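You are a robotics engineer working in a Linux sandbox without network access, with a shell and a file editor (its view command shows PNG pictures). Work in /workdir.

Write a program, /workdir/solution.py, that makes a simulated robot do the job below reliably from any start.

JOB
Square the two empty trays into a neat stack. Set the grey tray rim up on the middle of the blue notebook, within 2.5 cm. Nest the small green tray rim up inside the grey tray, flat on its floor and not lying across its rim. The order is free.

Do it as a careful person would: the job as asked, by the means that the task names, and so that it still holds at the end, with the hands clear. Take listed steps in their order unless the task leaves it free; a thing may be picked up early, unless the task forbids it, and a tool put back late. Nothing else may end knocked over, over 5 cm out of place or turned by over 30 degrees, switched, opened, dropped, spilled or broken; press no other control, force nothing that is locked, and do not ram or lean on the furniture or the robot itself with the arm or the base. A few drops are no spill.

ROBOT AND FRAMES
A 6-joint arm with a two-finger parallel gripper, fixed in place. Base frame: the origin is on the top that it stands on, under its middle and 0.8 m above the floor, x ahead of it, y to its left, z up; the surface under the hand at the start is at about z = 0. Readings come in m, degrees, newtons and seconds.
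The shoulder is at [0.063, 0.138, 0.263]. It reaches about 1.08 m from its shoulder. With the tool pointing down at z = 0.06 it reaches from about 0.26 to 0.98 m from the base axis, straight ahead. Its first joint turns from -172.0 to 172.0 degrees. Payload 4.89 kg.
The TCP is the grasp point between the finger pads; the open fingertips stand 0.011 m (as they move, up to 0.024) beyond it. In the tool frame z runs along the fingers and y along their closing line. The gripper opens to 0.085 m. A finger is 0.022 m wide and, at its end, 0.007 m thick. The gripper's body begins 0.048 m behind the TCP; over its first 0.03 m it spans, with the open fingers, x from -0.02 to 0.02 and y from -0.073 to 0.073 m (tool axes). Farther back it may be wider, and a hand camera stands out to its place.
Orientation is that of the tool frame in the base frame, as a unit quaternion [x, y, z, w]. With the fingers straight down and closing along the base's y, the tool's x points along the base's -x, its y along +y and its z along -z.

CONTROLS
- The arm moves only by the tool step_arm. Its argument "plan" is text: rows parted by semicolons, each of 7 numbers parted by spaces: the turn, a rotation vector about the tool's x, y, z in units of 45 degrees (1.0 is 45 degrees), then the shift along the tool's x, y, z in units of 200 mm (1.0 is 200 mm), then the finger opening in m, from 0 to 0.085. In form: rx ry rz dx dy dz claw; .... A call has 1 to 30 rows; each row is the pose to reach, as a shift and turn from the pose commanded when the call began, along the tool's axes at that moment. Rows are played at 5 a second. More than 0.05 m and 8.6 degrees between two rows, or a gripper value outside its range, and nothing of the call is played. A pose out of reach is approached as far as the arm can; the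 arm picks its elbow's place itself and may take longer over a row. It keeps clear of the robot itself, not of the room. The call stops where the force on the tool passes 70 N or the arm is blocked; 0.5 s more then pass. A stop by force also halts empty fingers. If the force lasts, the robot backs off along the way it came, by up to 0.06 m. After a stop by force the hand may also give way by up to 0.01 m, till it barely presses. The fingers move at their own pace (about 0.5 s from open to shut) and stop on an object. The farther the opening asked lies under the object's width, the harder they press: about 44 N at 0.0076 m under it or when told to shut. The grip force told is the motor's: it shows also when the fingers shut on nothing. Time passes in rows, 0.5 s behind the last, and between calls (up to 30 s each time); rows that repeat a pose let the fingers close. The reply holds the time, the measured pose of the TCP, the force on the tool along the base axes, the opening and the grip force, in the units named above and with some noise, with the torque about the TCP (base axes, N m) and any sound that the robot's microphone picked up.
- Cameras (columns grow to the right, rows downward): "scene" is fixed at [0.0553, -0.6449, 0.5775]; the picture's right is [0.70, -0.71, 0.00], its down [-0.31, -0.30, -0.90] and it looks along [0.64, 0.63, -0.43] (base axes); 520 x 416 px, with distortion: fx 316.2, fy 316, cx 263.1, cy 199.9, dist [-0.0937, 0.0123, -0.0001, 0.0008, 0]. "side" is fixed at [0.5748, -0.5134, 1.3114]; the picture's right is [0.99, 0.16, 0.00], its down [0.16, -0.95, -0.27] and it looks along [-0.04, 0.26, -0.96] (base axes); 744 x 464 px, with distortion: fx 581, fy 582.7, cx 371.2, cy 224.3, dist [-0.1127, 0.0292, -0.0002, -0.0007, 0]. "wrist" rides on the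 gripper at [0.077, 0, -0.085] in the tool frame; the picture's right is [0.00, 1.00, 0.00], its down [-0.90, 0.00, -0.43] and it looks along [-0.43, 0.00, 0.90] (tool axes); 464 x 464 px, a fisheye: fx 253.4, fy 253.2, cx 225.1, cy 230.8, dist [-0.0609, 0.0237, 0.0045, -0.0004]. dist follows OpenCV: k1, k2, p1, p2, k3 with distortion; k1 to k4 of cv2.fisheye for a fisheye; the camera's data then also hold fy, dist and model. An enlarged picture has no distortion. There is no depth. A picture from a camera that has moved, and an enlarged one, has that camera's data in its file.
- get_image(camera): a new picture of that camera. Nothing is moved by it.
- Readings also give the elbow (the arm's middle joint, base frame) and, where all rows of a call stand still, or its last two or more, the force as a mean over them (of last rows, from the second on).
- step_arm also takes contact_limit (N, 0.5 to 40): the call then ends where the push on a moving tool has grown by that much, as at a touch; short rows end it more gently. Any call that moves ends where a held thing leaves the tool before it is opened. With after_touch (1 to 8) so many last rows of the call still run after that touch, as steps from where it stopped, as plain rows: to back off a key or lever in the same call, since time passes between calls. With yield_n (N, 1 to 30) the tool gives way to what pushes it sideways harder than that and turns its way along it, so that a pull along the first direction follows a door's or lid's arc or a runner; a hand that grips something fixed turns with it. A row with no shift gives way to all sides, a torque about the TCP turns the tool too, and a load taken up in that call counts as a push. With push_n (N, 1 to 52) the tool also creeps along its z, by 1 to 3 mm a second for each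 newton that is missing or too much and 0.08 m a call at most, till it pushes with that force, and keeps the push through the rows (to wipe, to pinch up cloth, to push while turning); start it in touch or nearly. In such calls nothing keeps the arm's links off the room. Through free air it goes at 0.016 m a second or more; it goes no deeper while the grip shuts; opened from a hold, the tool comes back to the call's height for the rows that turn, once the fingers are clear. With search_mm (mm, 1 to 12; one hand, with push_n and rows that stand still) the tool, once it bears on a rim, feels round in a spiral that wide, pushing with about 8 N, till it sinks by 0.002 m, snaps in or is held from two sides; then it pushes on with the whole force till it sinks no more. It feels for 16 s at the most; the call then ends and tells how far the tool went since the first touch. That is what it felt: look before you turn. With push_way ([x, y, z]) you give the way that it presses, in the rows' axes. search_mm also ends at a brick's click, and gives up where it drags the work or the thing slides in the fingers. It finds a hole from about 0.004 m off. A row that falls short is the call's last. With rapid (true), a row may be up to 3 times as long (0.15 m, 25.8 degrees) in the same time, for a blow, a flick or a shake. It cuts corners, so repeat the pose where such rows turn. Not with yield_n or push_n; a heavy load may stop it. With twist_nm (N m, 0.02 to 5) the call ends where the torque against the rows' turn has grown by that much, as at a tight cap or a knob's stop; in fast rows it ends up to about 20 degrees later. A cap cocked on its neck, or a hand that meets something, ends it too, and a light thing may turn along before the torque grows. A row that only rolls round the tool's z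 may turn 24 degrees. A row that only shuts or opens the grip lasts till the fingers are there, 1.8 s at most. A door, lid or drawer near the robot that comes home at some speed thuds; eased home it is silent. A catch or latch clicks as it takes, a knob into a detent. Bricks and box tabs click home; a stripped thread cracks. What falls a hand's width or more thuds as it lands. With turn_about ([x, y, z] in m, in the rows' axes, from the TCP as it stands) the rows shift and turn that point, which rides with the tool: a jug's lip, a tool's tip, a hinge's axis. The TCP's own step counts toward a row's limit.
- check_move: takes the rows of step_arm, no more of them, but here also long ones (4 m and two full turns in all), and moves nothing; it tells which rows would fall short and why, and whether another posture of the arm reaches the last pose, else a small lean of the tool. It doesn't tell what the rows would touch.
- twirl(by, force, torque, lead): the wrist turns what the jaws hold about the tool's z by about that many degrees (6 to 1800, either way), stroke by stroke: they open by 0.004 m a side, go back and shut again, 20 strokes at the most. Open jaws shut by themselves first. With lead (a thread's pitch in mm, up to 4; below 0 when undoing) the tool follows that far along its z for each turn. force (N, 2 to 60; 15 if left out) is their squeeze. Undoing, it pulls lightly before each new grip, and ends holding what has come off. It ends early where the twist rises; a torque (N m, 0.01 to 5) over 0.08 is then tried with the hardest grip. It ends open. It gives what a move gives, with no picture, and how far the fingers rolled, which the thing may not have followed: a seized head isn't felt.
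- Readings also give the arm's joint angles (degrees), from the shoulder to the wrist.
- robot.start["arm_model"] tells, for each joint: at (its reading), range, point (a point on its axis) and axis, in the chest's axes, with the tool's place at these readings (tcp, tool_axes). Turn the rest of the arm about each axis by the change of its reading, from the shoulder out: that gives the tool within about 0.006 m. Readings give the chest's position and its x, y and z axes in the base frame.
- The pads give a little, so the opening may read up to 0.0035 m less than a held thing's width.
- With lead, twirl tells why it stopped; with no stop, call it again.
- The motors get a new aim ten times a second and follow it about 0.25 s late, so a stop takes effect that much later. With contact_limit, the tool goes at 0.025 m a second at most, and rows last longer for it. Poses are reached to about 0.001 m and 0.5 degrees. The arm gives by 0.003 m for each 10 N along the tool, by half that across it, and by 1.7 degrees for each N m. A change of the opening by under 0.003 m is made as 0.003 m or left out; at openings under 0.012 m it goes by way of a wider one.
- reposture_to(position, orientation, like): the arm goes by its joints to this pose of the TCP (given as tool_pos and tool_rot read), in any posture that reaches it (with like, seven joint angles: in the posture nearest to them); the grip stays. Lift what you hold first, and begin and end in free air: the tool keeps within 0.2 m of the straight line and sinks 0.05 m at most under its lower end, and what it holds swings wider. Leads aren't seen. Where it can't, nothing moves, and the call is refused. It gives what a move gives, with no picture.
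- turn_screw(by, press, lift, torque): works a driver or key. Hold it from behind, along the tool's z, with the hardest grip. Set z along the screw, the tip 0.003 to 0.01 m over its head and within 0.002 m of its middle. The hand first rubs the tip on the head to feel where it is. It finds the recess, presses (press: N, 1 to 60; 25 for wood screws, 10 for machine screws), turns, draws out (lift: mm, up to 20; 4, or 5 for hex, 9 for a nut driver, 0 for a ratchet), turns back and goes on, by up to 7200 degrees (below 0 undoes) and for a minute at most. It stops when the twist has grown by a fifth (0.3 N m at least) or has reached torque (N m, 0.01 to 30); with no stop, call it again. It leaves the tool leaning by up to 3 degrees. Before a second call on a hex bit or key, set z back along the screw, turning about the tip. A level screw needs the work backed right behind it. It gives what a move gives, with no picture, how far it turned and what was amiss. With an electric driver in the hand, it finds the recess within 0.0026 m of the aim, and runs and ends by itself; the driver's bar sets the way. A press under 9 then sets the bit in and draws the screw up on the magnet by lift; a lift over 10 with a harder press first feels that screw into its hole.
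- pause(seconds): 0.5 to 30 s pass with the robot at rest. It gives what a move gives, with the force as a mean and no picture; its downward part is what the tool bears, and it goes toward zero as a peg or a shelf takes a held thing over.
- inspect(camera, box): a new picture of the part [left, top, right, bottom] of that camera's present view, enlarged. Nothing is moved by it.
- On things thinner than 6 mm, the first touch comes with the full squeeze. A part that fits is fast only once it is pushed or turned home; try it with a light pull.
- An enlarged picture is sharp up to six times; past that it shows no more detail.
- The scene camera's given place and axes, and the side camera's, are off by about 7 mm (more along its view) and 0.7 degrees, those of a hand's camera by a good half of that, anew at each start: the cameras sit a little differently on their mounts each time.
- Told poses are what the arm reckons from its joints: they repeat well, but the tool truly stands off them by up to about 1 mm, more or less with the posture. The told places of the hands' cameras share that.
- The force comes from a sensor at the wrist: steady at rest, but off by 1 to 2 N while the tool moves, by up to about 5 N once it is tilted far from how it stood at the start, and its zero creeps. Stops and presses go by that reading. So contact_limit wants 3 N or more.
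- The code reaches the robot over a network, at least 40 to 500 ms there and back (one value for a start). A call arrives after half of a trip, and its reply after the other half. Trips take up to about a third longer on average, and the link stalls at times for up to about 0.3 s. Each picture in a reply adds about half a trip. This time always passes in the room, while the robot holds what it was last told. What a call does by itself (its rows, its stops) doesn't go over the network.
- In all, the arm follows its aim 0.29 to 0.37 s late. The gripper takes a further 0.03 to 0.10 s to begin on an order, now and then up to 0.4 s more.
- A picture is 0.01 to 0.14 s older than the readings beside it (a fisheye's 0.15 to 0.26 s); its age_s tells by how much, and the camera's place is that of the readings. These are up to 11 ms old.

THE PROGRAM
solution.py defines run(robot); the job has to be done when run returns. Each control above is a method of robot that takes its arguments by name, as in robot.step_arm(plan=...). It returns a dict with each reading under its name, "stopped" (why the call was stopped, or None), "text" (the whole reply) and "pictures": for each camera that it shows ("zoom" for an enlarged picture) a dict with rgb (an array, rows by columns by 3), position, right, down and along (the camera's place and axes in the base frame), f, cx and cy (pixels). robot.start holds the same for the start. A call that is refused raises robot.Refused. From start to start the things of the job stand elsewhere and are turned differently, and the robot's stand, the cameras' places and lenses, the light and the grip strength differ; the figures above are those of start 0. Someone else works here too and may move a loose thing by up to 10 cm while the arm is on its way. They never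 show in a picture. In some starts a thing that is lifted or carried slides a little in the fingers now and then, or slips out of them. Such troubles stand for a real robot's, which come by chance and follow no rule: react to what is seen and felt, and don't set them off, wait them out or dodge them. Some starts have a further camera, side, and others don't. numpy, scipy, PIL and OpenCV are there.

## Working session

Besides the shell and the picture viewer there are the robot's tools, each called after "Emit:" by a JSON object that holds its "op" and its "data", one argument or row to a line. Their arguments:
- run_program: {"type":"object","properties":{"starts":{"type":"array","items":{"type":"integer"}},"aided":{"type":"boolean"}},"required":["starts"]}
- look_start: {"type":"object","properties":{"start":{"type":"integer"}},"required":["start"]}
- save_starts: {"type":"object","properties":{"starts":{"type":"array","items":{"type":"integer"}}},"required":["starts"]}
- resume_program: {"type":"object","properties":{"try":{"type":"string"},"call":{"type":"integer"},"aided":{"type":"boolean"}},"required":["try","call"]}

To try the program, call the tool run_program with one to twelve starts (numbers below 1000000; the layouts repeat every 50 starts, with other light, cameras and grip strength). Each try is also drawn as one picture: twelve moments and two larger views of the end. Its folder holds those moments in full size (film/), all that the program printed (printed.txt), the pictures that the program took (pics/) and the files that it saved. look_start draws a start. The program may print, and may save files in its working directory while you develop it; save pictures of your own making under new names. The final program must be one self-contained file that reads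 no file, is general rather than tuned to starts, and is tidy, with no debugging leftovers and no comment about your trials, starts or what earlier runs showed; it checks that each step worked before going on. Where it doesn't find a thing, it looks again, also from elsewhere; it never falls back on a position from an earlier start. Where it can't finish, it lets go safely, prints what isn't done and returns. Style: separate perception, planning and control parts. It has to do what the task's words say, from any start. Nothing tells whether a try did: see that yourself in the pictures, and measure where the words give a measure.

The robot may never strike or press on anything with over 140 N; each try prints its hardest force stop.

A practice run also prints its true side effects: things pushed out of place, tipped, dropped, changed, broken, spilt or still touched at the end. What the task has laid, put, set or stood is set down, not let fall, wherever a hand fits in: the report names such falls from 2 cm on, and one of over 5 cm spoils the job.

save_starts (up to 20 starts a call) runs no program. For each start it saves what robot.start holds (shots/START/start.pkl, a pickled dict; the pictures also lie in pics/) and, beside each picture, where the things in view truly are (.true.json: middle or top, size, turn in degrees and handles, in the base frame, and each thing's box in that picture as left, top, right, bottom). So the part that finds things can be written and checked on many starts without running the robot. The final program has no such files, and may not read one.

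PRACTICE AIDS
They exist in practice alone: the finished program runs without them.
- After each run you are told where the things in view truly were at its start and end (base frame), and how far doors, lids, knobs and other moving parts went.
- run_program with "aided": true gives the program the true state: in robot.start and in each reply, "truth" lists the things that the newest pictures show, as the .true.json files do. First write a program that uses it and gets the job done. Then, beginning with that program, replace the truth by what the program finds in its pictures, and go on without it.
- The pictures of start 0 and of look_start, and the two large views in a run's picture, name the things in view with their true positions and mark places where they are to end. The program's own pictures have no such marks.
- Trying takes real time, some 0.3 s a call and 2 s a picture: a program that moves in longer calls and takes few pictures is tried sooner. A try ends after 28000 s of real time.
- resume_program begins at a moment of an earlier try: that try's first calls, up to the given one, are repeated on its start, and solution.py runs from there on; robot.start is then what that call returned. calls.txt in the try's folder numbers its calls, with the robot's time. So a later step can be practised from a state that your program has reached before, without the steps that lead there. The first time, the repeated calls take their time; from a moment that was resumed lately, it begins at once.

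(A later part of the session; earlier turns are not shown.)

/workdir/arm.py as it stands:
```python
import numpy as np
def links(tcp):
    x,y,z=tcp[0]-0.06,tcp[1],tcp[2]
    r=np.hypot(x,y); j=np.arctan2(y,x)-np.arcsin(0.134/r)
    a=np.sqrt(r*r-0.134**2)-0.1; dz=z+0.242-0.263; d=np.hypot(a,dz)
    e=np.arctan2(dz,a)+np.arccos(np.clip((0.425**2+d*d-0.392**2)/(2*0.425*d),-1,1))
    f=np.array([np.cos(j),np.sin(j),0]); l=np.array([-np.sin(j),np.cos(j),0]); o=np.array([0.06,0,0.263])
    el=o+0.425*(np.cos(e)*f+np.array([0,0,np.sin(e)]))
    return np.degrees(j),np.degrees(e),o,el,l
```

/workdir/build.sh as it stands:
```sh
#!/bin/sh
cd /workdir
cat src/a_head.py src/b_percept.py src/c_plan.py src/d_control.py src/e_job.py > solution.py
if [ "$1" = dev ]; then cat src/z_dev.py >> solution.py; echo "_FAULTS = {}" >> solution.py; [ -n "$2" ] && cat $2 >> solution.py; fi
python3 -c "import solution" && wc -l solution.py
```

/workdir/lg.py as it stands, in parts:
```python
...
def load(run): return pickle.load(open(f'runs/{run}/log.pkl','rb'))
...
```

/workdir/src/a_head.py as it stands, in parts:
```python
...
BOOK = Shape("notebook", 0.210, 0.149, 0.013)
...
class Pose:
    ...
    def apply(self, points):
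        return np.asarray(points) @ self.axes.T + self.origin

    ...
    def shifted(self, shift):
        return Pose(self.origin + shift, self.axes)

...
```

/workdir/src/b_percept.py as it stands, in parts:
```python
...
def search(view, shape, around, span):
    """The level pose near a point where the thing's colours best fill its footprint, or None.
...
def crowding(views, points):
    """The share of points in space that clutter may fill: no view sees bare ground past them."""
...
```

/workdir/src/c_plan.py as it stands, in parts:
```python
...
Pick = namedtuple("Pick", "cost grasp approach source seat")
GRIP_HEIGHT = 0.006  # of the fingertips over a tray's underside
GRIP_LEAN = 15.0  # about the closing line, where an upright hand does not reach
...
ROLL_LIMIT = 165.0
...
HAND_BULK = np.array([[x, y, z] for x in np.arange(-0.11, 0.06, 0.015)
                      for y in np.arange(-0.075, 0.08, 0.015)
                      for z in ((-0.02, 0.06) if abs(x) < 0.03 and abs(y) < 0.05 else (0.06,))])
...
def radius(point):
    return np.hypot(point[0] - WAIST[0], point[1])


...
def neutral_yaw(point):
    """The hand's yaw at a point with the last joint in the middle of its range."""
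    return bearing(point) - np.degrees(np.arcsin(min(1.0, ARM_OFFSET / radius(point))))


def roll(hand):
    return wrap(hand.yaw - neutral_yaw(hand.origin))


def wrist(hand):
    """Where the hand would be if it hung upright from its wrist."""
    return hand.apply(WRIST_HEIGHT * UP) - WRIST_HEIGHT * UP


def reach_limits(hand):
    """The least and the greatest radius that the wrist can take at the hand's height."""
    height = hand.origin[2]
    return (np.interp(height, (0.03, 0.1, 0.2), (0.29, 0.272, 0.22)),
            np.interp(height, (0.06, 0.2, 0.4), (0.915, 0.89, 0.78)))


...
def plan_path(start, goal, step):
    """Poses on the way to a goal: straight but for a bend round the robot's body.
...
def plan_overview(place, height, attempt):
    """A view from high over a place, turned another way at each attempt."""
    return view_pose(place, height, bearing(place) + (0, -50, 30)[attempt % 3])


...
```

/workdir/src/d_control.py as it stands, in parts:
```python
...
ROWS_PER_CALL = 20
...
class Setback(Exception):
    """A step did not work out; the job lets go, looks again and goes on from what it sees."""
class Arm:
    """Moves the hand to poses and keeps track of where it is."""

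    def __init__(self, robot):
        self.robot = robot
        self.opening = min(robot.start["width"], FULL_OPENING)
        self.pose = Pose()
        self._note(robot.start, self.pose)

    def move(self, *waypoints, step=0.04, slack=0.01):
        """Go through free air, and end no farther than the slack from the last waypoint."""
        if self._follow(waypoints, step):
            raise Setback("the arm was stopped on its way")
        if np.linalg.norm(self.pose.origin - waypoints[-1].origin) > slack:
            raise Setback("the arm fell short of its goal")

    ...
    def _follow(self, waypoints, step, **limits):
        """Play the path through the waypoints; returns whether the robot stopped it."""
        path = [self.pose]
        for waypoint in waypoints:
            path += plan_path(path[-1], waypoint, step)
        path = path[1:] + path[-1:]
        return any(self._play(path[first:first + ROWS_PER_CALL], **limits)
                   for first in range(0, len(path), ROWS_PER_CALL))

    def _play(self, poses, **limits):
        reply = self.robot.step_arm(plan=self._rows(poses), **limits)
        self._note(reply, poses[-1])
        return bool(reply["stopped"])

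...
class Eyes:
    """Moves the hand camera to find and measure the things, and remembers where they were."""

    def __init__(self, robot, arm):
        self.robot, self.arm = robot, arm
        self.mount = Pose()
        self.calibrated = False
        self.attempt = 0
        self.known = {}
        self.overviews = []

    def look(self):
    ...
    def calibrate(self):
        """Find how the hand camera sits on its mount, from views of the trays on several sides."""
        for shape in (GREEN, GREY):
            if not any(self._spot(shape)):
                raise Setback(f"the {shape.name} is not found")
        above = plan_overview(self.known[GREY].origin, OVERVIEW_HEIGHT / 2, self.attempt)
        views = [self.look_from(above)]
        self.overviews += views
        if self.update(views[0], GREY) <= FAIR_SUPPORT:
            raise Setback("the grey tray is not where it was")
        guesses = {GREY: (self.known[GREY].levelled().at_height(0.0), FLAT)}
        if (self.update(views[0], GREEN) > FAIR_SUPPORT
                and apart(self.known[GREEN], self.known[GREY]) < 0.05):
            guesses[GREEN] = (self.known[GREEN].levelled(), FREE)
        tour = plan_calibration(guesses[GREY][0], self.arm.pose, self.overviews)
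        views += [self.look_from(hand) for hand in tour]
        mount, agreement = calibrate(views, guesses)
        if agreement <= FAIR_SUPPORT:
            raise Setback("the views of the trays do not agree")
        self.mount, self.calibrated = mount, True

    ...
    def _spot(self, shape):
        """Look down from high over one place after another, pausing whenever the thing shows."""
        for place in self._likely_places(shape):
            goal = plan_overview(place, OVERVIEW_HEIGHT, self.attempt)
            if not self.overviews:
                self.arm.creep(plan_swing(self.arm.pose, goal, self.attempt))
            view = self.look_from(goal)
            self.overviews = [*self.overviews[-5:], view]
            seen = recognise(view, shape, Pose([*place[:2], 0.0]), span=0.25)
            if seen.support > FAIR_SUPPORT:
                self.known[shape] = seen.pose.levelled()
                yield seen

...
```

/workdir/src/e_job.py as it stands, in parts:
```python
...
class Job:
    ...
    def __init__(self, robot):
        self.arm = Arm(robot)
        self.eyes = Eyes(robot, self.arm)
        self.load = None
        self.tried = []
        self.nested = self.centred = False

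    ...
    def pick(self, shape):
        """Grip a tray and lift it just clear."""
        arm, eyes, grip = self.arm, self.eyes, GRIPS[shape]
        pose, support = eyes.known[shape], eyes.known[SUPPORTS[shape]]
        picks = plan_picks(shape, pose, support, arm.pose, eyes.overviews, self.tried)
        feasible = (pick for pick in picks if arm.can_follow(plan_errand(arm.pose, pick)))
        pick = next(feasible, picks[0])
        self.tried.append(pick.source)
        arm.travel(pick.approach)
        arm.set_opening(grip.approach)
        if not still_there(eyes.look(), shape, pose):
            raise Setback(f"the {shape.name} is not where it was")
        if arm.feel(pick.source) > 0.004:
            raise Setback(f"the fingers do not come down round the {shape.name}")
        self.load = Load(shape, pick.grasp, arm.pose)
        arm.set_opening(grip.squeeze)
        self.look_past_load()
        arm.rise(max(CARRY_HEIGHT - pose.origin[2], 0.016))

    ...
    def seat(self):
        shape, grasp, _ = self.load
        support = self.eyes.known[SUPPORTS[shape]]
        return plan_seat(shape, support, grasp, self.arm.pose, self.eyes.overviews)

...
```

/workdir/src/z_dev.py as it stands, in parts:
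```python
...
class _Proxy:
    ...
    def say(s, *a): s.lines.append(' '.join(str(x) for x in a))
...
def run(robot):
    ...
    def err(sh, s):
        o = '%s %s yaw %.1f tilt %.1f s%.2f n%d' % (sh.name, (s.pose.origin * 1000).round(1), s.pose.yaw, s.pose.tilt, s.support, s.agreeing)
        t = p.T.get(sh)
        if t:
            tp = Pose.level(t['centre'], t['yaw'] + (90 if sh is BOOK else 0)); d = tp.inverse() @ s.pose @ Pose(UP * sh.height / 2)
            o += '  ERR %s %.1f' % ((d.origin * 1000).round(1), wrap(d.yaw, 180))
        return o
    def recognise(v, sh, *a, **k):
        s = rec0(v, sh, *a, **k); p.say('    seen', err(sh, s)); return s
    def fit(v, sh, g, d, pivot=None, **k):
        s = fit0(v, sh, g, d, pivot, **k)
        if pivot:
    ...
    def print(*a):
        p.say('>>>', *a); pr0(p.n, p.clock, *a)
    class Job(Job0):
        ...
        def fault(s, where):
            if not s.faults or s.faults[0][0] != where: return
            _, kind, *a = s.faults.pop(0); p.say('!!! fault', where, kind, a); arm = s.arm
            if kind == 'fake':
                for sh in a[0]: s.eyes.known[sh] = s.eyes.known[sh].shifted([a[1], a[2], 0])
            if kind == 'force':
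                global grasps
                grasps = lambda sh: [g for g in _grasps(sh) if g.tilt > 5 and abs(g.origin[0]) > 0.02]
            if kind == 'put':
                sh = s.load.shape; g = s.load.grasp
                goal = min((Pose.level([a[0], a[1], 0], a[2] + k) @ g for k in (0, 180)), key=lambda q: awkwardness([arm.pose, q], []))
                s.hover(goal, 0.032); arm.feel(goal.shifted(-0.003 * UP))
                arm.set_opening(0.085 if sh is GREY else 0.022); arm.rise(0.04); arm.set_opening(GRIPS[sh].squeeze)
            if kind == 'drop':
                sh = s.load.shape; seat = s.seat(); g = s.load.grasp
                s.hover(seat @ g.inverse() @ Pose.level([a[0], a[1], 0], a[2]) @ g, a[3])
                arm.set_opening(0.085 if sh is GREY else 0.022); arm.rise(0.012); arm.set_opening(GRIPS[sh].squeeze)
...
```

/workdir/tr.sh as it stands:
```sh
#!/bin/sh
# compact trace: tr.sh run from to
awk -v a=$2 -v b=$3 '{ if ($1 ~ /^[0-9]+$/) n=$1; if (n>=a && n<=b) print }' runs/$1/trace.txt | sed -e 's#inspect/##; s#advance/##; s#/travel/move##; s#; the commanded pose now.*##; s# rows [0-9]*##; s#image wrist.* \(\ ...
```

View /workdir/view/a.png

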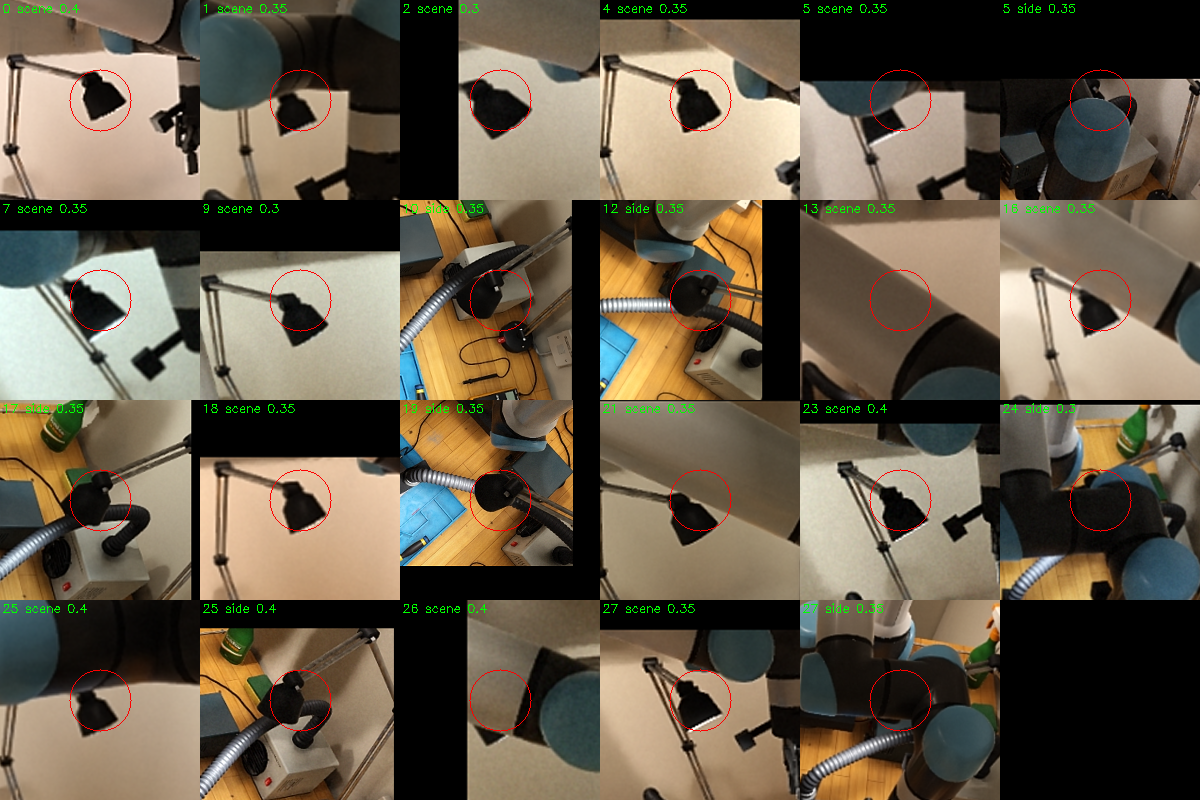

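```bash
cd /workdir && cat > t18.py <<'E'
from arm import *
import re,glob,json,sys
def gx_of(s):
    T={}
    for f in glob.glob(f'shots/{s%50}/pics/*.true.json'):
        for t in json.load(open(f))['things']: T[t['name']]=t
    return T['grey cell tray']['centre'][0], T['notebook']['centre'][:2]
def seg(p,a,b):
    u=np.clip((p-a)@(b-a)/((b-a)@(b-a)),0,1); return np.linalg.norm(p-a-u*(b-a))
def dist(tcp,gx):
    L=np.array([gx+0.035,0.125,0.445]); j,e,o,el,l=links(tcp)
    return seg(L,o+0.138*l,el+0.138*l), seg(L,el,el+0.16*l)
if __name__=='__main__':
  for run in sorted(glob.glob('runs/*/trace.txt')):
    if run<'runs/'+sys.argv[1]: continue
    s=int(re.search(r'start(\d+)',run).group(1)); gx,nb=gx_of(s); P=[]
    for line in open(run):
        m=re.search(r'rows \d+ (\[.*?\])',line)
        if m and 'creep' not in line:
            p=np.array(eval(m.group(1))); d=dist(p,gx); P.append((d,line.split()[0],line.split()[2][-30:],p))
            if 'blocked' in line and len(sys.argv)>2: print('   blocked',np.round(d,3))
    a=min(P,key=lambda q:q[0][0]); b=min(P,key=lambda q:q[0][1])
    print(run[5:-10],gx,nb,'tube %.3f'%a[0][0],a[1],a[3].round(2),'housing %.3f'%b[0][1],b[1],b[3].round(2),'| seat',np.round(dist([*nb,0.04],gx),3))
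E
python3 t18.py 009 1
```

```text
009_start14 0.35 [0.561, -0.263] tube 0.173 54 [ 0.56 -0.26  0.03] housing 0.239 54 [ 0.56 -0.26  0.03] | seat [0.173 0.238]
009_start15 0.35 [0.686, -0.247] tube 0.207 1 [ 0.46 -0.45  0.29] housing 0.301 1 [ 0.46 -0.45  0.29] | seat [0.146 0.196]
009_start16 0.35 [0.552, -0.251] tube 0.173 54 [ 0.55 -0.25  0.03] housing 0.238 54 [ 0.55 -0.25  0.03] | seat [0.174 0.238]
009_start17 0.35 [0.686, -0.218] tube 0.134 57 [ 0.75 -0.23  0.09] housing 0.179 57 [ 0.75 -0.23  0.09] | seat [0.14  0.188]
009_start18 0.35 [0.737, -0.266] tube 0.139 41 [ 0.79 -0.29  0.16] housing 0.187 41 [ 0.79 -0.29  0.16] | seat [0.14  0.189]
009_start19 0.35 [0.658, -0.219] tube 0.147 53 [ 0.66 -0.22  0.03] housing 0.197 53 [ 0.66 -0.22  0.03] | seat [0.147 0.197]
009_start20 0.35 [0.543, -0.249] tube 0.217 70 [ 0.4  -0.26  0.2 ] housing 0.313 70 [ 0.4  -0.26  0.2 ] | seat [0.175 0.241]
009_start21 0.35 [0.708, -0.256] tube 0.143 57 [ 0.71 -0.26  0.03] housing 0.193 57 [ 0.71 -0.26  0.03] | seat [0.143 0.193]
010_start15 0.35 [0.686, -0.247] tube 0.107 89 [ 0.83 -0.19  0.1 ] housing 0.146 89 [ 0.83 -0.19  0.1 ] | seat [0.146 0.196]
010_start20 0.35 [0.543, -0.249] tube 0.172 107 [ 0.59 -0.21  0.09] housing 0.230 107 [ 0.59 -0.21  0.09] | seat [0.175 0.241]
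010_start22 0.3 [0.685, -0.248] tube 0.155 33 [ 0.45 -0.22  0.1 ] housing 0.261 33 [ 0.45 -0.22  0.1 ] | seat [0.117 0.205]
010_start23 0.4 [0.63, -0.273] tube 0.191 76 [ 0.69 -0.29  0.09] housing 0.218 76 [ 0.69 -0.29  0.09] | seat [0.197 0.228]
014_start22 0.3 [0.685, -0.248] tube 0.140 63 [ 0.2  -0.27  0.4 ] housing 0.239 63 [ 0.2  -0.27  0.4 ] | seat [0.117 0.205]
014_start23 0.4 [0.63, -0.273] tube 0.191 79 [ 0.69 -0.29  0.09] housing 0.218 79 [ 0.69 -0.29  0.09] | seat [0.197 0.228]
014_start24 0.3 [0.75, -0.236] tube 0.103 53 [ 0.81 -0.25  0.16] housing 0.186 53 [ 0.81 -0.25  0.16] | seat [0.108 0.192]
014_start27 0.35 [0.802, -0.218] tube 0.105 67 [ 0.86 -0.19  0.1 ] housing 0.143 67 [ 0.86 -0.19  0.1 ] | seat [0.119 0.16 ]
016_start2 0.3 [0.628, -0.256] tube 0.157 40 [ 0.43 -0.25  0.1 ] housing 0.267 40 [ 0.43 -0.25  0.1 ] | seat [0.127 0.218]
016_start22 0.3 [0.685, -0.248] tube 0.094 126 [ 0.76 -0.19  0.05] housing 0.175 126 [ 0.76 -0.19  0.05] | seat [0.117 0.205]
016_start25 0.4 [0.619, -0.238] tube 0.187 57 [ 0.65 -0.23  0.03] housing 0.211 57 [ 0.65 -0.23  0.03] | seat [0.196 0.224]
016_start26 0.4 [0.713, -0.258] tube 0.162 110 [ 0.75 -0.21  0.09] housing 0.175 110 [ 0.75 -0.21  0.09] | seat [0.174 0.193]
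017_start0 0.4 [0.806, -0.235] tube 0.140 72 [ 0.87 -0.25  0.16] housing 0.148 72 [ 0.87 -0.25  0.16] | seat [0.146 0.156]
017_start2 0.3 [0.628, -0.256] tube 0.115 612 [ 0.68 -0.22  0.09] housing 0.201 612 [ 0.68 -0.22  0.09] | seat [0.127 0.218]
017_start28 0.35 [0.694, -0.259] tube 0.145 51 [ 0.75 -0.28  0.16] housing 0.195 51 [ 0.75 -0.28  0.16] | seat [0.146 0.198]
017_start29 0.35 [0.714, -0.238] tube 0.131 62 [ 0.77 -0.25  0.09] housing 0.176 62 [ 0.77 -0.25  0.09] | seat [0.138 0.186]
017_start3 0.3 [0.646, -0.242] tube 0.117 79 [ 0.71 -0.23  0.16] housing 0.202 79 [ 0.71 -0.23  0.16] | seat [0.121 0.211]
017_start6 0.3 [0.591, -0.26] tube 0.161 37 [ 0.35 -0.2   0.06] housing 0.275 37 [ 0.35 -0.2   0.06] | seat [0.133 0.228]
018_start51 0.35 [0.725, -0.23] tube 0.132 43 [ 0.78 -0.24  0.16] housing 0.177 43 [ 0.78 -0.24  0.16] | seat [0.134 0.18 ]
018_start54 0.35 [0.795, -0.232] tube 0.122 56 [ 0.8  -0.23  0.05] housing 0.165 56 [ 0.8  -0.23  0.05] | seat [0.124 0.166]
   blocked [0.123 0.127]
   blocked [0.128 0.133]
   blocked [0.127 0.132]
   blocked [0.125 0.129]
   blocked [0.124 0.129]
   blocked [0.124 0.128]
   blocked [0.128 0.133]
   blocked [0.128 0.133]
   blocked [0.129 0.134]
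   blocked [0.129 0.134]
   blocked [0.128 0.134]
   blocked [0.128 0.133]
   blocked [0.128 0.133]
   blocked [0.128 0.134]
   blocked [0.128 0.134]
   blocked [0.129 0.134]
   blocked [0.128 0.133]
   blocked [0.129 0.134]
018_start58 0.4 [0.86, -0.242] tube 0.123 51 [ 0.89 -0.2   0.21] housing 0.127 51 [ 0.89 -0.2   0.21] | seat [0.142 0.151]
018_start60 0.35 [0.546, -0.247] tube 0.175 64 [ 0.52 -0.22  0.03] housing 0.235 68 [ 0.57 -0.19  0.09] | seat [0.174 0.239]
018_start63 0.35 [0.509, -0.227] tube 0.164 79 [ 0.63 -0.24  0.09] housing 0.220 79 [ 0.63 -0.24  0.09] | seat [0.179 0.247]
018_start67 0.35 [0.686, -0.218] tube 0.133 68 [ 0.75 -0.23  0.09] housing 0.178 68 [ 0.75 -0.23  0.09] | seat [0.14  0.188]
018_start74 0.3 [0.75, -0.236] tube 0.104 48 [ 0.81 -0.25  0.16] housing 0.187 48 [ 0.81 -0.25  0.16] | seat [0.108 0.192]
018_start78 0.35 [0.694, -0.259] tube 0.135 98 [ 0.76 -0.25  0.09] housing 0.182 98 [ 0.76 -0.25  0.09] | seat [0.146 0.198]
```

```bash
cd /workdir && python3 - <<'E'
from t18 import *
from scipy.optimize import brentq
for gx in(0.4,0.35,0.3):
  for z in(0.04,0.16,0.4):
    o=[]
    for r in(0.65,0.7,0.75,0.78,0.8,0.85,0.88,0.9):
        if z>0.3 and r>0.78: continue
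        f=lambda b: dist([0.06+r*np.cos(b),r*np.sin(b),z],gx)[1]-0.134
        bs=np.arange(-0.6,0.5,0.002); v=[f(b) for b in bs]; k=[i for i,x in enumerate(v) if x<0]
        if k: j=links([0.06+r*np.cos(bs[k[0]]),r*np.sin(bs[k[0]]),z])[0]; o.append('%.2f:%.1f(e%.1f)'%(r,j,j+30*r))
    print(gx,z,*o)
E
```

```text
0.4 0.04 0.70:-17.7(e3.3) 0.75:-22.6(e-0.1) 0.78:-23.6(e-0.2) 0.80:-24.0(e0.0) 0.85:-22.9(e2.6) 0.88:-20.7(e5.7) 0.90:-17.5(e9.5)
0.4 0.16 0.78:-17.9(e5.5) 0.80:-21.2(e2.8) 0.85:-24.0(e1.5) 0.88:-23.2(e3.2) 0.90:-20.9(e6.1)
0.4 0.4
0.35 0.04 0.70:-18.7(e2.3) 0.75:-21.2(e1.3) 0.78:-21.5(e1.9) 0.80:-21.3(e2.7) 0.85:-19.0(e6.5) 0.88:-15.6(e10.8) 0.90:-10.5(e16.5)
0.35 0.16 0.75:-10.9(e11.6) 0.78:-18.7(e4.7) 0.80:-20.5(e3.5) 0.85:-21.3(e4.2) 0.88:-19.4(e7.0) 0.90:-15.9(e11.1)
0.35 0.4
0.3 0.04 0.70:-13.6(e7.4) 0.75:-15.2(e7.3) 0.78:-14.9(e8.5) 0.80:-14.2(e9.8) 0.85:-9.8(e15.7) 0.88:-2.2(e24.2) 0.90:11.5(e38.5)
0.3 0.16 0.75:-5.6(e16.9) 0.78:-13.7(e9.7) 0.80:-14.9(e9.1) 0.85:-14.2(e11.3) 0.88:-10.5(e15.9) 0.90:-2.8(e24.2)
0.3 0.4
```

```bash
cd /workdir && cp -r src src_v2 && python3 - <<'E'
def sub(f,a,b,n=1):
    s=open(f).read(); assert s.count(a)==n,(f,a,s.count(a)); open(f,'w').write(s.replace(a,b))
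f='src/c_plan.py'
s=open(f).read().replace('overviews','room'); open(f,'w').write(s)
sub(f,'''GRIP_HEIGHT = 0.006''','''# What is known of the surroundings: views from above, and hand poses at which the arm was blocked.
Room = namedtuple("Room", "overviews blocks")
GRIP_HEIGHT = 0.006''')
sub(f,'''def awkwardness(hands, room):
    """The cost of going through hand poses from the first on: turns, clutter and limits."""
    cost = 0.0
    for before, hand in zip(hands, hands[1:]):
        room = min((radius(wrist(hand)) - np.array(reach_limits(hand))) * [1, -1])
        cost += np.interp(room, (-0.2, 0.0, 0.03), (200.0, 1.5, 0.0))
        cost += abs(roll(hand) - roll(before)) / 360 + (roll(hand) / 360) ** 2
        cost += 100 * (abs(roll(hand)) > ROLL_LIMIT)
        cost += 8 * crowding(room, hand.apply(HAND_BULK))
    return cost
''','''def exposure(hand):
    """How far the elbow pokes into space that the hand camera does not watch, in degrees of swing.

    The elbow juts out on the arm's left, and sinks toward the clutter as the arm stretches.
    """
    return neutral_yaw(wrist(hand)) + 30.0 * radius(wrist(hand))


def hazard(hand, room):
    """The cost of a hand pose for what the hand or the elbow might meet there."""
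    cost = 8 * crowding(room.overviews[-6:], hand.apply(HAND_BULK))
    cost += np.interp(exposure(hand), (-10.0, 0.0, 20.0), (0.0, 1.5, 15.0))
    for block in room.blocks:
        cost += np.interp(exposure(hand) - exposure(block), (-2.5, 0.0, 10.0), (0.0, 6.0, 20.0))
    return cost


def awkwardness(hands, room):
    """The cost of going through hand poses from the first on: turns, limits and hazards."""
    cost = 0.0
    for before, hand in zip(hands, hands[1:]):
        margin = min((radius(wrist(hand)) - np.array(reach_limits(hand))) * [1, -1])
        cost += np.interp(margin, (-0.2, 0.0, 0.03), (200.0, 1.5, 0.0))
        cost += abs(roll(hand) - roll(before)) / 360 + (roll(hand) / 360) ** 2
        cost += 100 * (abs(roll(hand)) > ROLL_LIMIT) + hazard(hand, room)
    return cost
''')
sub(f,'(0, -50, 30)[attempt % 3]','(0, -50, -100)[attempt % 3]')
f='src/d_control.py'
sub(f,'''    def __init__(self, robot):
        self.robot = robot
        self.opening''','''    def __init__(self, robot, room):
        self.robot, self.room = robot, room
        self.opening''')
sub(f,'''        if self._follow(waypoints, step):
            raise Setback("the arm was stopped on its way")
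''','''        start = self.pose
        stop = self._follow(waypoints, step)
        if "blocked" in stop:
            self.room.blocks.append(self.pose)
            self._play(plan_path(self.pose, start, 0.01)[:4])
        if stop:
            raise Setback(f"the arm {stop.split(';')[0]}")
''')
sub(f,'''"""Play the path through the waypoints; returns whether the robot stopped it."""''','''"""Play the path through the waypoints; returns why the robot stopped it, if it did."""''')
sub(f,'''        return any(self._play(path[first:first + ROWS_PER_CALL], **limits)
                   for first in range(0, len(path), ROWS_PER_CALL))
''','''        for first in range(0, len(path), ROWS_PER_CALL):
            stop = self._play(path[first:first + ROWS_PER_CALL], **limits)
            if stop:
                return stop
        return ""
''')
sub(f,'return bool(reply["stopped"])','return reply["stopped"]')
sub(f,'''    def __init__(self, robot, arm):
        self.robot, self.arm = robot, arm
''','''    def __init__(self, robot, arm, room):
        self.robot, self.arm, self.room = robot, arm, room
''')
sub(f,'''        self.overviews = []
''','')
sub(f,'self.overviews += views','self.room.overviews.extend(views)')
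sub(f,'self.overviews = [*self.overviews[-5:], view]','self.room.overviews.append(view)')
sub(f,'if not self.overviews:','if not self.room.overviews:')
sub(f,'self.overviews','self.room',2)
f='src/e_job.py'
sub(f,'''        self.arm = Arm(robot)
        self.eyes = Eyes(robot, self.arm)
''','''        self.room = Room(overviews=[], blocks=[])
        self.arm = Arm(robot, self.room)
        self.eyes = Eyes(robot, self.arm, self.room)
''')
sub(f,'self.eyes.overviews','self.room')
sub(f,'eyes.overviews','self.room')
f='src/z_dev.py'
sub(f,'awkwardness([arm.pose, q], [])','awkwardness([arm.pose, q], Room([], []))')
sub(f,'''            if kind == 'force':''','''            if kind == 'bias':
                p.bias = np.array([a[0], a[1], 0])
            if kind == 'force':''')
sub(f,'''        s = rec0(v, sh, *a, **k); p.say('    seen', err(sh, s)); return s''','''        s = rec0(v, sh, *a, **k)
        if sh is BOOK and hasattr(p, 'bias'): s = s._replace(pose=s.pose.shifted(p.bias))
        p.say('    seen', err(sh, s)); return s''')
E
grep -n "overviews" src/*.py; cat > f1.py <<'E'
_FAULTS = {0: [('stand','bias',0.0,0.055)],
           }
E
./build.sh dev f1.py; awk 'length>100 {print FILENAME": "FNR": "length}' src/[a-e]*.py
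```

```text
src/c_plan.py:13:Room = namedtuple("Room", "overviews blocks")
src/c_plan.py:87:    cost = 8 * crowding(room.overviews[-6:], hand.apply(HAND_BULK))
src/d_control.py:140:        self.room.overviews.extend(views)
src/d_control.py:180:            if not self.room.overviews:
src/d_control.py:183:            self.room.overviews.append(view)
src/e_job.py:17:        self.room = Room(overviews=[], blocks=[])
1179 solution.py
```

```bash
cd /workdir && sed -i "s/raise Setback(f\"the arm {stop.split(';')\[0\]}\")/raise Setback(f\"the move was {stop.split(';')[0]}\")/" src/d_control.py && grep -n "the move was" src/d_control.py && cat > f1.py <<'E'
_FAULTS = {0: [('stand','bias',0.0,0.075)],
           }
E
./build.sh dev f1.py
```

```text
32:            raise Setback(f"the move was {stop.split(';')[0]}")
1179 solution.py
```

Emit:
{"op": "run_program", "data": {
  "starts": [58,50,77],
  "aided": true
}}

```text
start 58: the program ran to its end; ended at 272 s after 132 calls; force stops 0; side effects: none; picture: runs/019_start58/film.png
truly, at the start (base frame, m): grey cell tray middle [0.4, -0.22, 0.008], turned 70.0 degrees; notebook middle [0.86, -0.242, 0.007], turned -71.0 degrees; green pass tray middle [0.405, -0.211, 0.023], turned 10.0 degrees; helping hands bar middle [0.652, 0.056, 0.067], turned to 0.0 degrees (shut 0.0, open 35.0); soldering iron middle [0.541, -0.023, 0.139], turned 94.0 degrees; alligator clip middle [0.599, 0.021, 0.055], turned to -0.0 degrees (shut 0.0, open 90.0); copper wire spool middle [0.656, 0.169, 0.012], turned 0.0 degrees; alligator clip lever middle [0.599, 0.007, 0.058], turned to -0.2 degrees (shut -3.0, open 22.0); screwdriver middle [0.576, 0.185, 0.013], turned 0.0 degrees; alligator clip middle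 [0.712, 0.034, 0.06], turned to 0.0 degrees (shut 0.0, open 90.0); alligator clip lever middle [0.712, 0.026, 0.063], turned to -0.1 degrees (shut 0.0, open 22.0); used solder braid middle [0.618, 0.161, 0.004], turned 0.0 degrees; helping hands stand middle [0.658, 0.065, 0.033], turned 0.0 degrees; silicone work mat middle [0.6, 0.059, 0.006], turned 0.0 degrees; prototype circuit board middle [0.596, -0.017, 0.051], turned 2.0 degrees; extractor arm middle [0.364, 0.226, 0.257], turned to 0.0 degrees (shut 0.0, open 40.0)
truly, at the end (base frame, m): grey cell tray middle [0.862, -0.169, 0.021], turned -160.0 degrees; notebook middle [0.86, -0.242, 0.007], turned -71.0 degrees; green pass tray middle [0.857, -0.173, 0.024], turned -160.0 degrees; antistatic brush middle [0.915, -0.082, 0.008], turned 0.0 degrees; hot plate switch middle [0.958, -0.058, 0.03], turned to -12.0 degrees (shut -12.0, open 12.0); reflow hot plate middle [0.92, 0.01, 0.036], turned 0.0 degrees; tweezers middle [0.665, -0.033, 0.004], turned 0.0 degrees; alligator clip lever middle [0.712, 0.026, 0.063], turned to -0.1 degrees (shut 0.0, open 22.0); tweezers arm middle [0.666, -0.031, 0.007], turned to -0.0 degrees (shut 0.0, open 2.0); alligator clip middle [0.712, 0.034, 0.06], turned to 0.0 degrees (shut 0.0, open 90.0); solder paste syringe middle [0.678, 0.0, 0.015], turned 0.0 degrees; bare circuit board middle [0.603, -0.069, 0.004], turned -180.0 degrees; prototype circuit board middle [0.596, -0.017, 0.051], turned 2.0 degrees; syringe plunger middle [0.622, 0.001, 0.017], slid to 0.0 (shut 0.0, open 0.027); alligator clip lever middle [0.599, 0.007, 0.058], turned to -0.2 degrees (shut -3.0, open 22.0); helping hands bar middle [0.652, 0.056, 0.067], turned to 0.0 degrees (shut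 0.0, open 35.0)
truly, parts that move: helping hands bar turns from 0 (shut) to 35 (open) degrees: 0 at the start, 0 to 0 on the way, 0 at the end; alligator clip turns from 0 (shut) to 90 (open) degrees: -0 at the start, -0 to -0 on the way, -0 at the end; alligator clip lever turns from -3 (shut) to 22 (open) degrees: -0.2 at the start, -0.2 to -0.2 on the way, -0.2 at the end; alligator clip turns from 0 (shut) to 90 (open) degrees: 0 at the start, 0 to 0 on the way, 0 at the end; alligator clip lever turns from 0 (shut) to 22 (open) degrees: -0.1 at the start, -0.1 to -0.1 on the way, -0.1 at the end; extractor arm turns from 0 (shut) to 40 (open) degrees: 0 at the start, 0 to 0 on the way, 0 at the end; syringe plunger slides from 0 (shut) to 27 (open) mm: 0 at the start, 0 to 0 on the way, 0 at the end; tweezers arm turns from 0 (shut) to 2 (open) degrees: -0 at the start, -0 to -0 on the way, -0 at the end
66 139.1 Setback: the move was stopped in row 6: the arm was blocked (upper arm on something outside).
91 192.7 Setback: the move was stopped in row 15: the arm was blocked (upper arm on something outside).
132 272.1 Done: the trays are nested and stand on the middle of the notebook.

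start 50: the program ran to its end; ended at 143 s after 83 calls; force stops 0; side effects: none; picture: runs/019_start50/film.png
truly, at the start (base frame, m): grey cell tray middle [0.4, -0.22, 0.008], turned 70.0 degrees; notebook middle [0.806, -0.235, 0.007], turned 75.0 degrees; green pass tray middle [0.405, -0.211, 0.023], turned 10.0 degrees; soldering iron middle [0.541, -0.023, 0.139], turned 94.0 degrees; prototype circuit board middle [0.596, -0.017, 0.051], turned 2.0 degrees; alligator clip lever middle [0.599, 0.007, 0.058], turned to -0.2 degrees (shut -3.0, open 22.0); alligator clip middle [0.599, 0.021, 0.055], turned to -0.0 degrees (shut 0.0, open 90.0); iron rest middle [0.498, 0.007, 0.099], turned 0.0 degrees; helping hands bar middle [0.652, 0.056, 0.067], turned to 0.0 degrees (shut 0.0, open 35.0); bare circuit board middle [0.603, -0.069, 0.004], turned -180.0 degrees; tweezers arm middle [0.666, -0.031, 0.007], turned to -0.0 degrees (shut 0.0, open 2.0); solder paste syringe middle [0.678, 0.0, 0.015], turned 0.0 degrees; tweezers middle [0.665, -0.033, 0.004], turned 0.0 degrees; helping hands stand middle [0.658, 0.065, 0.033], turned 0.0 degrees; silicone work mat middle [0.6, 0.059, 0.006], turned 0.0 degrees; used solder braid middle [0.618, 0.161, 0.004], turned 0.0 degrees
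truly, at the end (base frame, m): grey cell tray middle [0.807, -0.232, 0.021], turned 165.0 degrees; notebook middle [0.806, -0.235, 0.007], turned 75.0 degrees; green pass tray middle [0.804, -0.232, 0.024], turned 166.0 degrees; tweezers middle [0.665, -0.033, 0.004], turned 0.0 degrees; antistatic brush middle [0.915, -0.082, 0.008], turned 0.0 degrees; tweezers arm middle [0.666, -0.031, 0.007], turned to -0.0 degrees (shut 0.0, open 2.0); bare circuit board middle [0.603, -0.069, 0.004], turned -180.0 degrees; hot plate switch middle [0.958, -0.058, 0.03], turned to -12.0 degrees (shut -12.0, open 12.0); alligator clip lever middle [0.712, 0.026, 0.063], turned to -0.1 degrees (shut 0.0, open 22.0); solder paste syringe middle [0.678, 0.0, 0.015], turned 0.0 degrees; prototype circuit board middle [0.596, -0.017, 0.051], turned 2.0 degrees; alligator clip middle [0.712, 0.034, 0.06], turned to 0.0 degrees (shut 0.0, open 90.0); syringe plunger middle [0.622, 0.001, 0.017], slid to 0.0 (shut 0.0, open 0.027); resistor middle [0.581, -0.036, 0.004], turned 0.0 degrees; alligator clip lever middle [0.599, 0.007, 0.058], turned to -0.2 degrees (shut -3.0, open 22.0); soldering iron middle [0.541, -0.023, 0.139], turned 94.0 degrees
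truly, parts that move: alligator clip lever turns from -3 (shut) to 22 (open) degrees: -0.2 at the start, -0.2 to -0.2 on the way, -0.2 at the end; alligator clip turns from 0 (shut) to 90 (open) degrees: -0 at the start, -0 to -0 on the way, 0 at the end; helping hands bar turns from 0 (shut) to 35 (open) degrees: 0 at the start, 0 to 0 on the way, 0 at the end; tweezers arm turns from 0 (shut) to 2 (open) degrees: -0 at the start, -0 to -0 on the way, -0 at the end; extractor arm turns from 0 (shut) to 40 (open) degrees: 0 at the start, 0 to 0 on the way, 0 at the end; alligator clip lever turns from -3 (shut) to 22 (open) degrees: -0.2 at the start, -0.2 to -0.2 on the way, -0.2 at the end; alligator clip lever turns from 0 (shut) to 22 (open) degrees: -0.1 at the start, -0.1 to -0.1 on the way, -0.1 at the end; temperature dial turns from -120 (shut) to 120 (open) degrees: -120 at the start, -120 to -120 on the way, -120 at the end
29 53.4 Setback: the move was stopped in row 10: the held thing left the tool.
83 142.9 Done: the trays are nested and stand on the middle of the notebook.

start 77: the program ran to its end; ended at 147 s after 74 calls; force stops 0; side effects: none; picture: runs/019_start77/film.png
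truly, at the start (base frame, m): grey cell tray middle [0.35, -0.22, 0.008], turned 70.0 degrees; notebook middle [0.802, -0.218, 0.007], turned 109.0 degrees; green pass tray middle [0.355, -0.211, 0.023], turned 10.0 degrees; soldering iron middle [0.491, -0.023, 0.139], turned 94.0 degrees; helping hands bar middle [0.602, 0.056, 0.067], turned to 0.0 degrees (shut 0.0, open 35.0); extractor arm middle [0.314, 0.226, 0.257], turned to 0.0 degrees (shut 0.0, open 40.0); alligator clip middle [0.549, 0.021, 0.055], turned to -0.0 degrees (shut 0.0, open 90.0); alligator clip lever middle [0.549, 0.007, 0.058], turned to -0.2 degrees (shut -3.0, open 22.0); screwdriver middle [0.526, 0.185, 0.013], turned 0.0 degrees; alligator clip middle [0.662, 0.034, 0.06], turned to 0.0 degrees (shut 0.0, open 90.0); alligator clip lever middle [0.662, 0.026, 0.063], turned to -0.1 degrees (shut 0.0, open 22.0); copper wire spool middle [0.606, 0.169, 0.012], turned 0.0 degrees; used solder braid middle [0.568, 0.161, 0.004], turned 0.0 degrees; prototype circuit board middle [0.546, -0.017, 0.051], turned 2.0 degrees; helping hands stand middle [0.608, 0.065, 0.033], turned 0.0 degrees; silicone work mat middle [0.55, 0.059, 0.006], turned 0.0 degrees
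truly, at the end (base frame, m): grey cell tray middle [0.802, -0.214, 0.021], turned -161.0 degrees; notebook middle [0.802, -0.218, 0.007], turned 109.0 degrees; green pass tray middle [0.8, -0.216, 0.024], turned -161.0 degrees; antistatic brush middle [0.865, -0.082, 0.008], turned 0.0 degrees; hot plate switch middle [0.908, -0.058, 0.03], turned to -12.0 degrees (shut -12.0, open 12.0); tweezers middle [0.615, -0.033, 0.004], turned 0.0 degrees; tweezers arm middle [0.616, -0.031, 0.007], turned to -0.0 degrees (shut 0.0, open 2.0); reflow hot plate middle [0.87, 0.01, 0.036], turned 0.0 degrees; alligator clip lever middle [0.662, 0.026, 0.063], turned to -0.1 degrees (shut 0.0, open 22.0); bare circuit board middle [0.553, -0.069, 0.004], turned -180.0 degrees; alligator clip middle [0.662, 0.034, 0.06], turned to 0.0 degrees (shut 0.0, open 90.0); solder paste syringe middle [0.628, 0.0, 0.015], turned 0.0 degrees; prototype circuit board middle [0.546, -0.017, 0.051], turned 2.0 degrees; syringe plunger middle [0.572, 0.001, 0.017], slid to 0.0 (shut 0.0, open 0.027); alligator clip lever middle [0.549, 0.007, 0.058], turned to -0.2 degrees (shut -3.0, open 22.0); resistor middle [0.531, -0.036, 0.004], turned 0.0 degrees
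truly, parts that move: helping hands bar turns from 0 (shut) to 35 (open) degrees: 0 at the start, 0 to 0 on the way, 0 at the end; extractor arm turns from 0 (shut) to 40 (open) degrees: 0 at the start, 0 to 0 on the way, 0 at the end; alligator clip turns from 0 (shut) to 90 (open) degrees: -0 at the start, -0 to -0 on the way, -0 at the end; alligator clip lever turns from -3 (shut) to 22 (open) degrees: -0.2 at the start, -0.2 to -0.2 on the way, -0.2 at the end; alligator clip turns from 0 (shut) to 90 (open) degrees: 0 at the start, 0 to 0 on the way, 0 at the end; alligator clip lever turns from 0 (shut) to 22 (open) degrees: -0.1 at the start, -0.1 to -0.1 on the way, -0.1 at the end; syringe plunger slides from 0 (shut) to 27 (open) mm: 0 at the start, 0 to 0 on the way, 0 at the end; tweezers arm turns from 0 (shut) to 2 (open) degrees: -0 at the start, -0 to -0 on the way, -0 at the end
74 146.7 Done: the trays are nested and stand on the middle of the notebook.
```

```bash
cd /workdir && ./tr.sh 019_start58 48 132 200 | grep -v "seen\|held\|truth\|pic #\|set_opening"; python3 t18.py 019; ./build.sh dev
```

```text
48 image scene locate/_spot/_likely_places/_hints #15
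49 103.5 locate/_spot/look_from [0.8065, -0.2232, 0.4002] yaw -16.9 tilt 0.1 j6 -9.7 F [-0.2, -0.7, -0.3] w 0.018 0.0  
51 109.8 locate/_measure/look_from [0.8431, -0.3018, 0.1603] yaw -106.4 tilt 0.1 j6 76.1 F [0.0, -0.5, -0.6] w 0.018 0.0  
52 111.1 locate/_measure/look_from [0.843, -0.3018, 0.1607] yaw -106.4 tilt 0.1 j6 76.1 F [0.2, -0.1, -0.6] w 0.018 0.1  
54 check 21 every row is in reach
55 117.1 pick/pick [0.3996, -0.2244, 0.0523] yaw -110.0 tilt 0.2 j6 57.3 F [-0.1, -1.0, 0.0] w 0.018 0.0  
58 122.8 pick/pick/feel [0.3993, -0.2243, 0.019] yaw -110.0 tilt 0.2 j6 57.3 F [0.0, 0.1, -0.1] w 0.0853 0.1  
61 126.9 pick/pick/rise/move [0.3992, -0.2241, 0.0513] yaw -110.0 tilt 0.2 j6 57.3 F [0.0, -0.8, -1.7] w 0.08 17.3  
!!! fault stand bias [0.0, 0.075]
62 131.9 stand_on_notebook/stand_on_notebook/view_support/hover/move [0.8611, -0.2441, 0.0519] yaw -160.5 tilt 0.1 j6 134.4 F [0.3, -0.8, -2.0] w 0.08 16.3  
63 133.3 stand_on_notebook/stand_on_notebook/view_support/hover/move [0.8614, -0.2451, 0.0512] yaw -160.5 tilt 0.1 j6 134.4 F [-0.1, -0.6, -1.3] w 0.08 17.0  
65 137.3 stand_on_notebook/stand_on_notebook/view_support/hover/move [0.861, -0.208, 0.0545] yaw -160.5 tilt 0.1 j6 136.6 F [-0.1, -0.8, -2.2] w 0.08 16.7 stopped in row 6: the arm was blocked (upper 
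66 139.1 stand_on_notebook/stand_on_notebook/view_support/hover/move [0.8612, -0.2457, 0.0512] yaw -160.5 tilt 0.1 j6 134.3 F [0.3, -0.7, -0.5] w 0.08 17.7  
>>> Setback: the move was stopped in row 6: the arm was blocked (upper arm on something outside).
67 144.2 back_out/hover/move [0.3991, -0.2241, 0.0534] yaw -110.4 tilt 0.4 j6 57.7 F [0.3, -0.9, -1.6] w 0.08 17.0  
68 145.5 back_out/hover/move [0.4001, -0.2246, 0.0511] yaw -110.4 tilt 0.4 j6 57.7 F [-0.3, -0.3, -1.5] w 0.08 17.1  
69 148.6 back_out/feel [0.3996, -0.2251, 0.0195] yaw -110.4 tilt 0.4 j6 57.6 F [-0.3, -0.2, 1.1] w 0.08 16.6 stopped in row 11: the force on the tool changed by as much as was asked
71 152.3 back_out/release/rise/move [0.3997, -0.225, 0.0595] yaw -110.4 tilt 0.4 j6 57.6 F [0.2, -0.6, -0.4] w 0.0853 0.0  
73 156.3 locate/_measure/look_from [0.3793, -0.279, 0.0757] yaw -110.4 tilt 0.4 j6 50.8 F [0.7, -0.4, -0.2] w 0.018 0.0  
75 159.0 locate/_measure/look_from [0.3801, -0.28, 0.0857] yaw -110.4 tilt 0.4 j6 50.8 F [0.6, -0.2, -0.6] w 0.0185 0.0  
77 164.3 locate/_measure/look_from [0.8158, -0.2082, 0.1575] yaw -140.3 tilt 0.6 j6 115.0 F [0.7, -1.5, -0.3] w 0.018 0.0  
79 check 20 every row is in reach
80 169.9 pick/pick [0.3953, -0.2358, 0.0579] yaw -110.6 tilt 15.3 j6 48.2 F [-1.0, -0.5, 0.5] w 0.018 0.0  
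83 175.5 pick/pick/feel [0.399, -0.2276, 0.0215] yaw -110.6 tilt 15.2 j6 49.2 F [0.0, -1.8, -0.2] w 0.0848 0.1  
86 179.5 pick/pick/rise/move [0.3993, -0.2284, 0.0532] yaw -110.6 tilt 15.2 j6 49.2 F [0.2, -0.7, -1.9] w 0.08 17.1  
87 184.5 stand_on_notebook/stand_on_notebook/view_support/hover/move [0.8614, -0.1698, 0.051] yaw -160.8 tilt 14.4 j6 137.3 F [-0.6, -0.7, -1.9] w 0.08 17.2  
88 185.8 stand_on_notebook/stand_on_notebook/view_support/hover/move [0.8613, -0.1697, 0.0537] yaw -160.8 tilt 14.4 j6 137.2 F [-1.0, -0.3, -2.6] w 0.08 17.0  
90 190.9 stand_on_notebook/stand_on_notebook/view_support/hover/move [0.8784, -0.1347, 0.0537] yaw -74.5 tilt 15.5 j6 51.2 F [-0.2, -1.1, -0.7] w 0.08 17.0 stopped in row 15: the arm was blocked (uppe
91 192.7 stand_on_notebook/stand_on_notebook/view_support/hover/move [0.8721, -0.1476, 0.0541] yaw -105.5 tilt 15.4 j6 81.0 F [-0.4, -0.7, -1.7] w 0.08 17.0  
>>> Setback: the move was stopped in row 15: the arm was blocked (upper arm on something outside).
92 197.7 back_out/hover/move [0.423, -0.2245, 0.053] yaw -109.9 tilt 15.0 j6 51.6 F [-0.3, -0.9, -1.3] w 0.08 17.1  
93 199.2 back_out/hover/move [0.3991, -0.2279, 0.0541] yaw -109.9 tilt 15.0 j6 48.5 F [0.4, -1.0, -1.2] w 0.08 17.2  
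94 202.3 back_out/feel [0.3992, -0.2281, 0.022] yaw -110.0 tilt 15.1 j6 48.5 F [-0.3, -2.0, 0.8] w 0.08 17.2 stopped in row 11: the force on the tool changed by as much as was asked
96 206.0 back_out/release/rise/move [0.3988, -0.2279, 0.0617] yaw -110.0 tilt 15.1 j6 48.5 F [-0.2, -1.4, -1.4] w 0.0853 0.1  
98 211.0 locate/_measure/look_from [0.4395, -0.2707, 0.0758] yaw -49.8 tilt 0.3 j6 -2.5 F [-0.2, -0.1, -0.5] w 0.0185 0.0  
100 213.7 locate/_measure/look_from [0.438, -0.2707, 0.0848] yaw -49.8 tilt 0.3 j6 -2.6 F [0.3, 0.0, -0.6] w 0.0185 0.1  
102 219.0 locate/_measure/look_from [0.8325, -0.1656, 0.1614] yaw -140.1 tilt 0.2 j6 118.2 F [-0.2, -0.4, -0.1] w 0.0185 0.0  
104 222.2 locate/_measure/look_from [0.8154, -0.2075, 0.1602] yaw -140.1 tilt 0.2 j6 114.8 F [0.5, -0.3, -0.4] w 0.0185 0.0  
106 check 23 would fall short: row 9, 10, 11, 12, 13, 14, 15, 16, 17, 18, 19 (row 9: joint 6 at its end (1 is at the shoulder); short by 0.01 m and 86.0 degrees; a
107 check 20 every row is in reach
108 228.2 pick/pick [0.4046, -0.2167, 0.0535] yaw -109.5 tilt 14.9 j6 65.8 F [0.9, -0.2, -0.1] w 0.0185 0.0  
111 233.6 pick/pick/feel [0.4022, -0.2216, 0.0212] yaw -109.6 tilt 14.8 j6 64.9 F [0.3, 0.1, -0.2] w 0.0853 0.1  
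114 237.6 pick/pick/rise/move [0.402, -0.2212, 0.0534] yaw -109.6 tilt 14.8 j6 65.0 F [0.6, -0.3, -2.1] w 0.08 16.5  
115 242.8 stand_on_notebook/stand_on_notebook/view_support/hover/move [0.8612, -0.1654, 0.0554] yaw 19.5 tilt 15.5 j6 -42.8 F [-0.4, 0.0, -2.6] w 0.08 16.7  
116 244.2 stand_on_notebook/stand_on_notebook/view_support/hover/move [0.8611, -0.17, 0.0537] yaw 19.5 tilt 15.5 j6 -43.0 F [0.1, 0.1, -1.7] w 0.08 17.5  
118 246.7 stand_on_notebook/stand_on_notebook/lower/move [0.8576, -0.1706, 0.054] yaw 20.1 tilt 15.1 j6 -43.7 F [-0.1, -0.6, -1.9] w 0.08 17.1  
119 249.2 stand_on_notebook/stand_on_notebook/lower/feel [0.8582, -0.1705, 0.0346] yaw 20.1 tilt 15.1 j6 -43.7 F [-0.1, -0.4, 0.7] w 0.08 16.7 stopped in row 8: the force on the tool changed by as muc
121 252.7 release/rise/move [0.8579, -0.1704, 0.0741] yaw 20.1 tilt 15.1 j6 -43.7 F [-0.4, -0.7, -0.3] w 0.0853 0.0  
123 259.6 locate/_measure/look_from [0.8234, -0.2153, 0.0883] yaw -129.9 tilt 0.5 j6 104.4 F [0.6, -0.5, -0.4] w 0.0185 0.0  
124 261.0 locate/_measure/look_from [0.8239, -0.2136, 0.0886] yaw -129.9 tilt 0.5 j6 104.5 F [-0.3, -1.0, -0.3] w 0.0185 0.1  
126 263.7 locate/_measure/look_from [0.8185, -0.2195, 0.0895] yaw -129.9 tilt 0.5 j6 103.9 F [0.3, 0.2, -0.6] w 0.0185 0.0  
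128 266.4 locate/_measure/look_from [0.8234, -0.2142, 0.0978] yaw -129.9 tilt 0.5 j6 104.4 F [0.2, -0.6, -0.4] w 0.0185 0.0  
130 269.5 locate/_measure/look_from [0.8228, -0.2151, 0.1598] yaw -129.9 tilt 0.5 j6 104.3 F [0.3, -0.5, -0.8] w 0.0185 0.0  
132 272.1 withdraw/move [0.8228, -0.2151, 0.1598] yaw -129.9 tilt 0.5 j6 104.3 F [0.0, -0.6, -0.7] w 0.0185 0.1  
>>> Done: the trays are nested and stand on the middle of the notebook.
019_start50 0.4 [0.806, -0.235] tube 0.144 74 [ 0.81 -0.23  0.03] housing 0.154 74 [ 0.81 -0.23  0.03] | seat [0.146 0.156]
019_start58 0.4 [0.86, -0.242] tube 0.100 90 [ 0.88 -0.13  0.05] housing 0.099 90 [ 0.88 -0.13  0.05] | seat [0.142 0.151]
019_start77 0.35 [0.802, -0.218] tube 0.117 63 [ 0.8  -0.21  0.05] housing 0.158 63 [ 0.8  -0.21  0.05] | seat [0.119 0.16 ]
1177 solution.py
```

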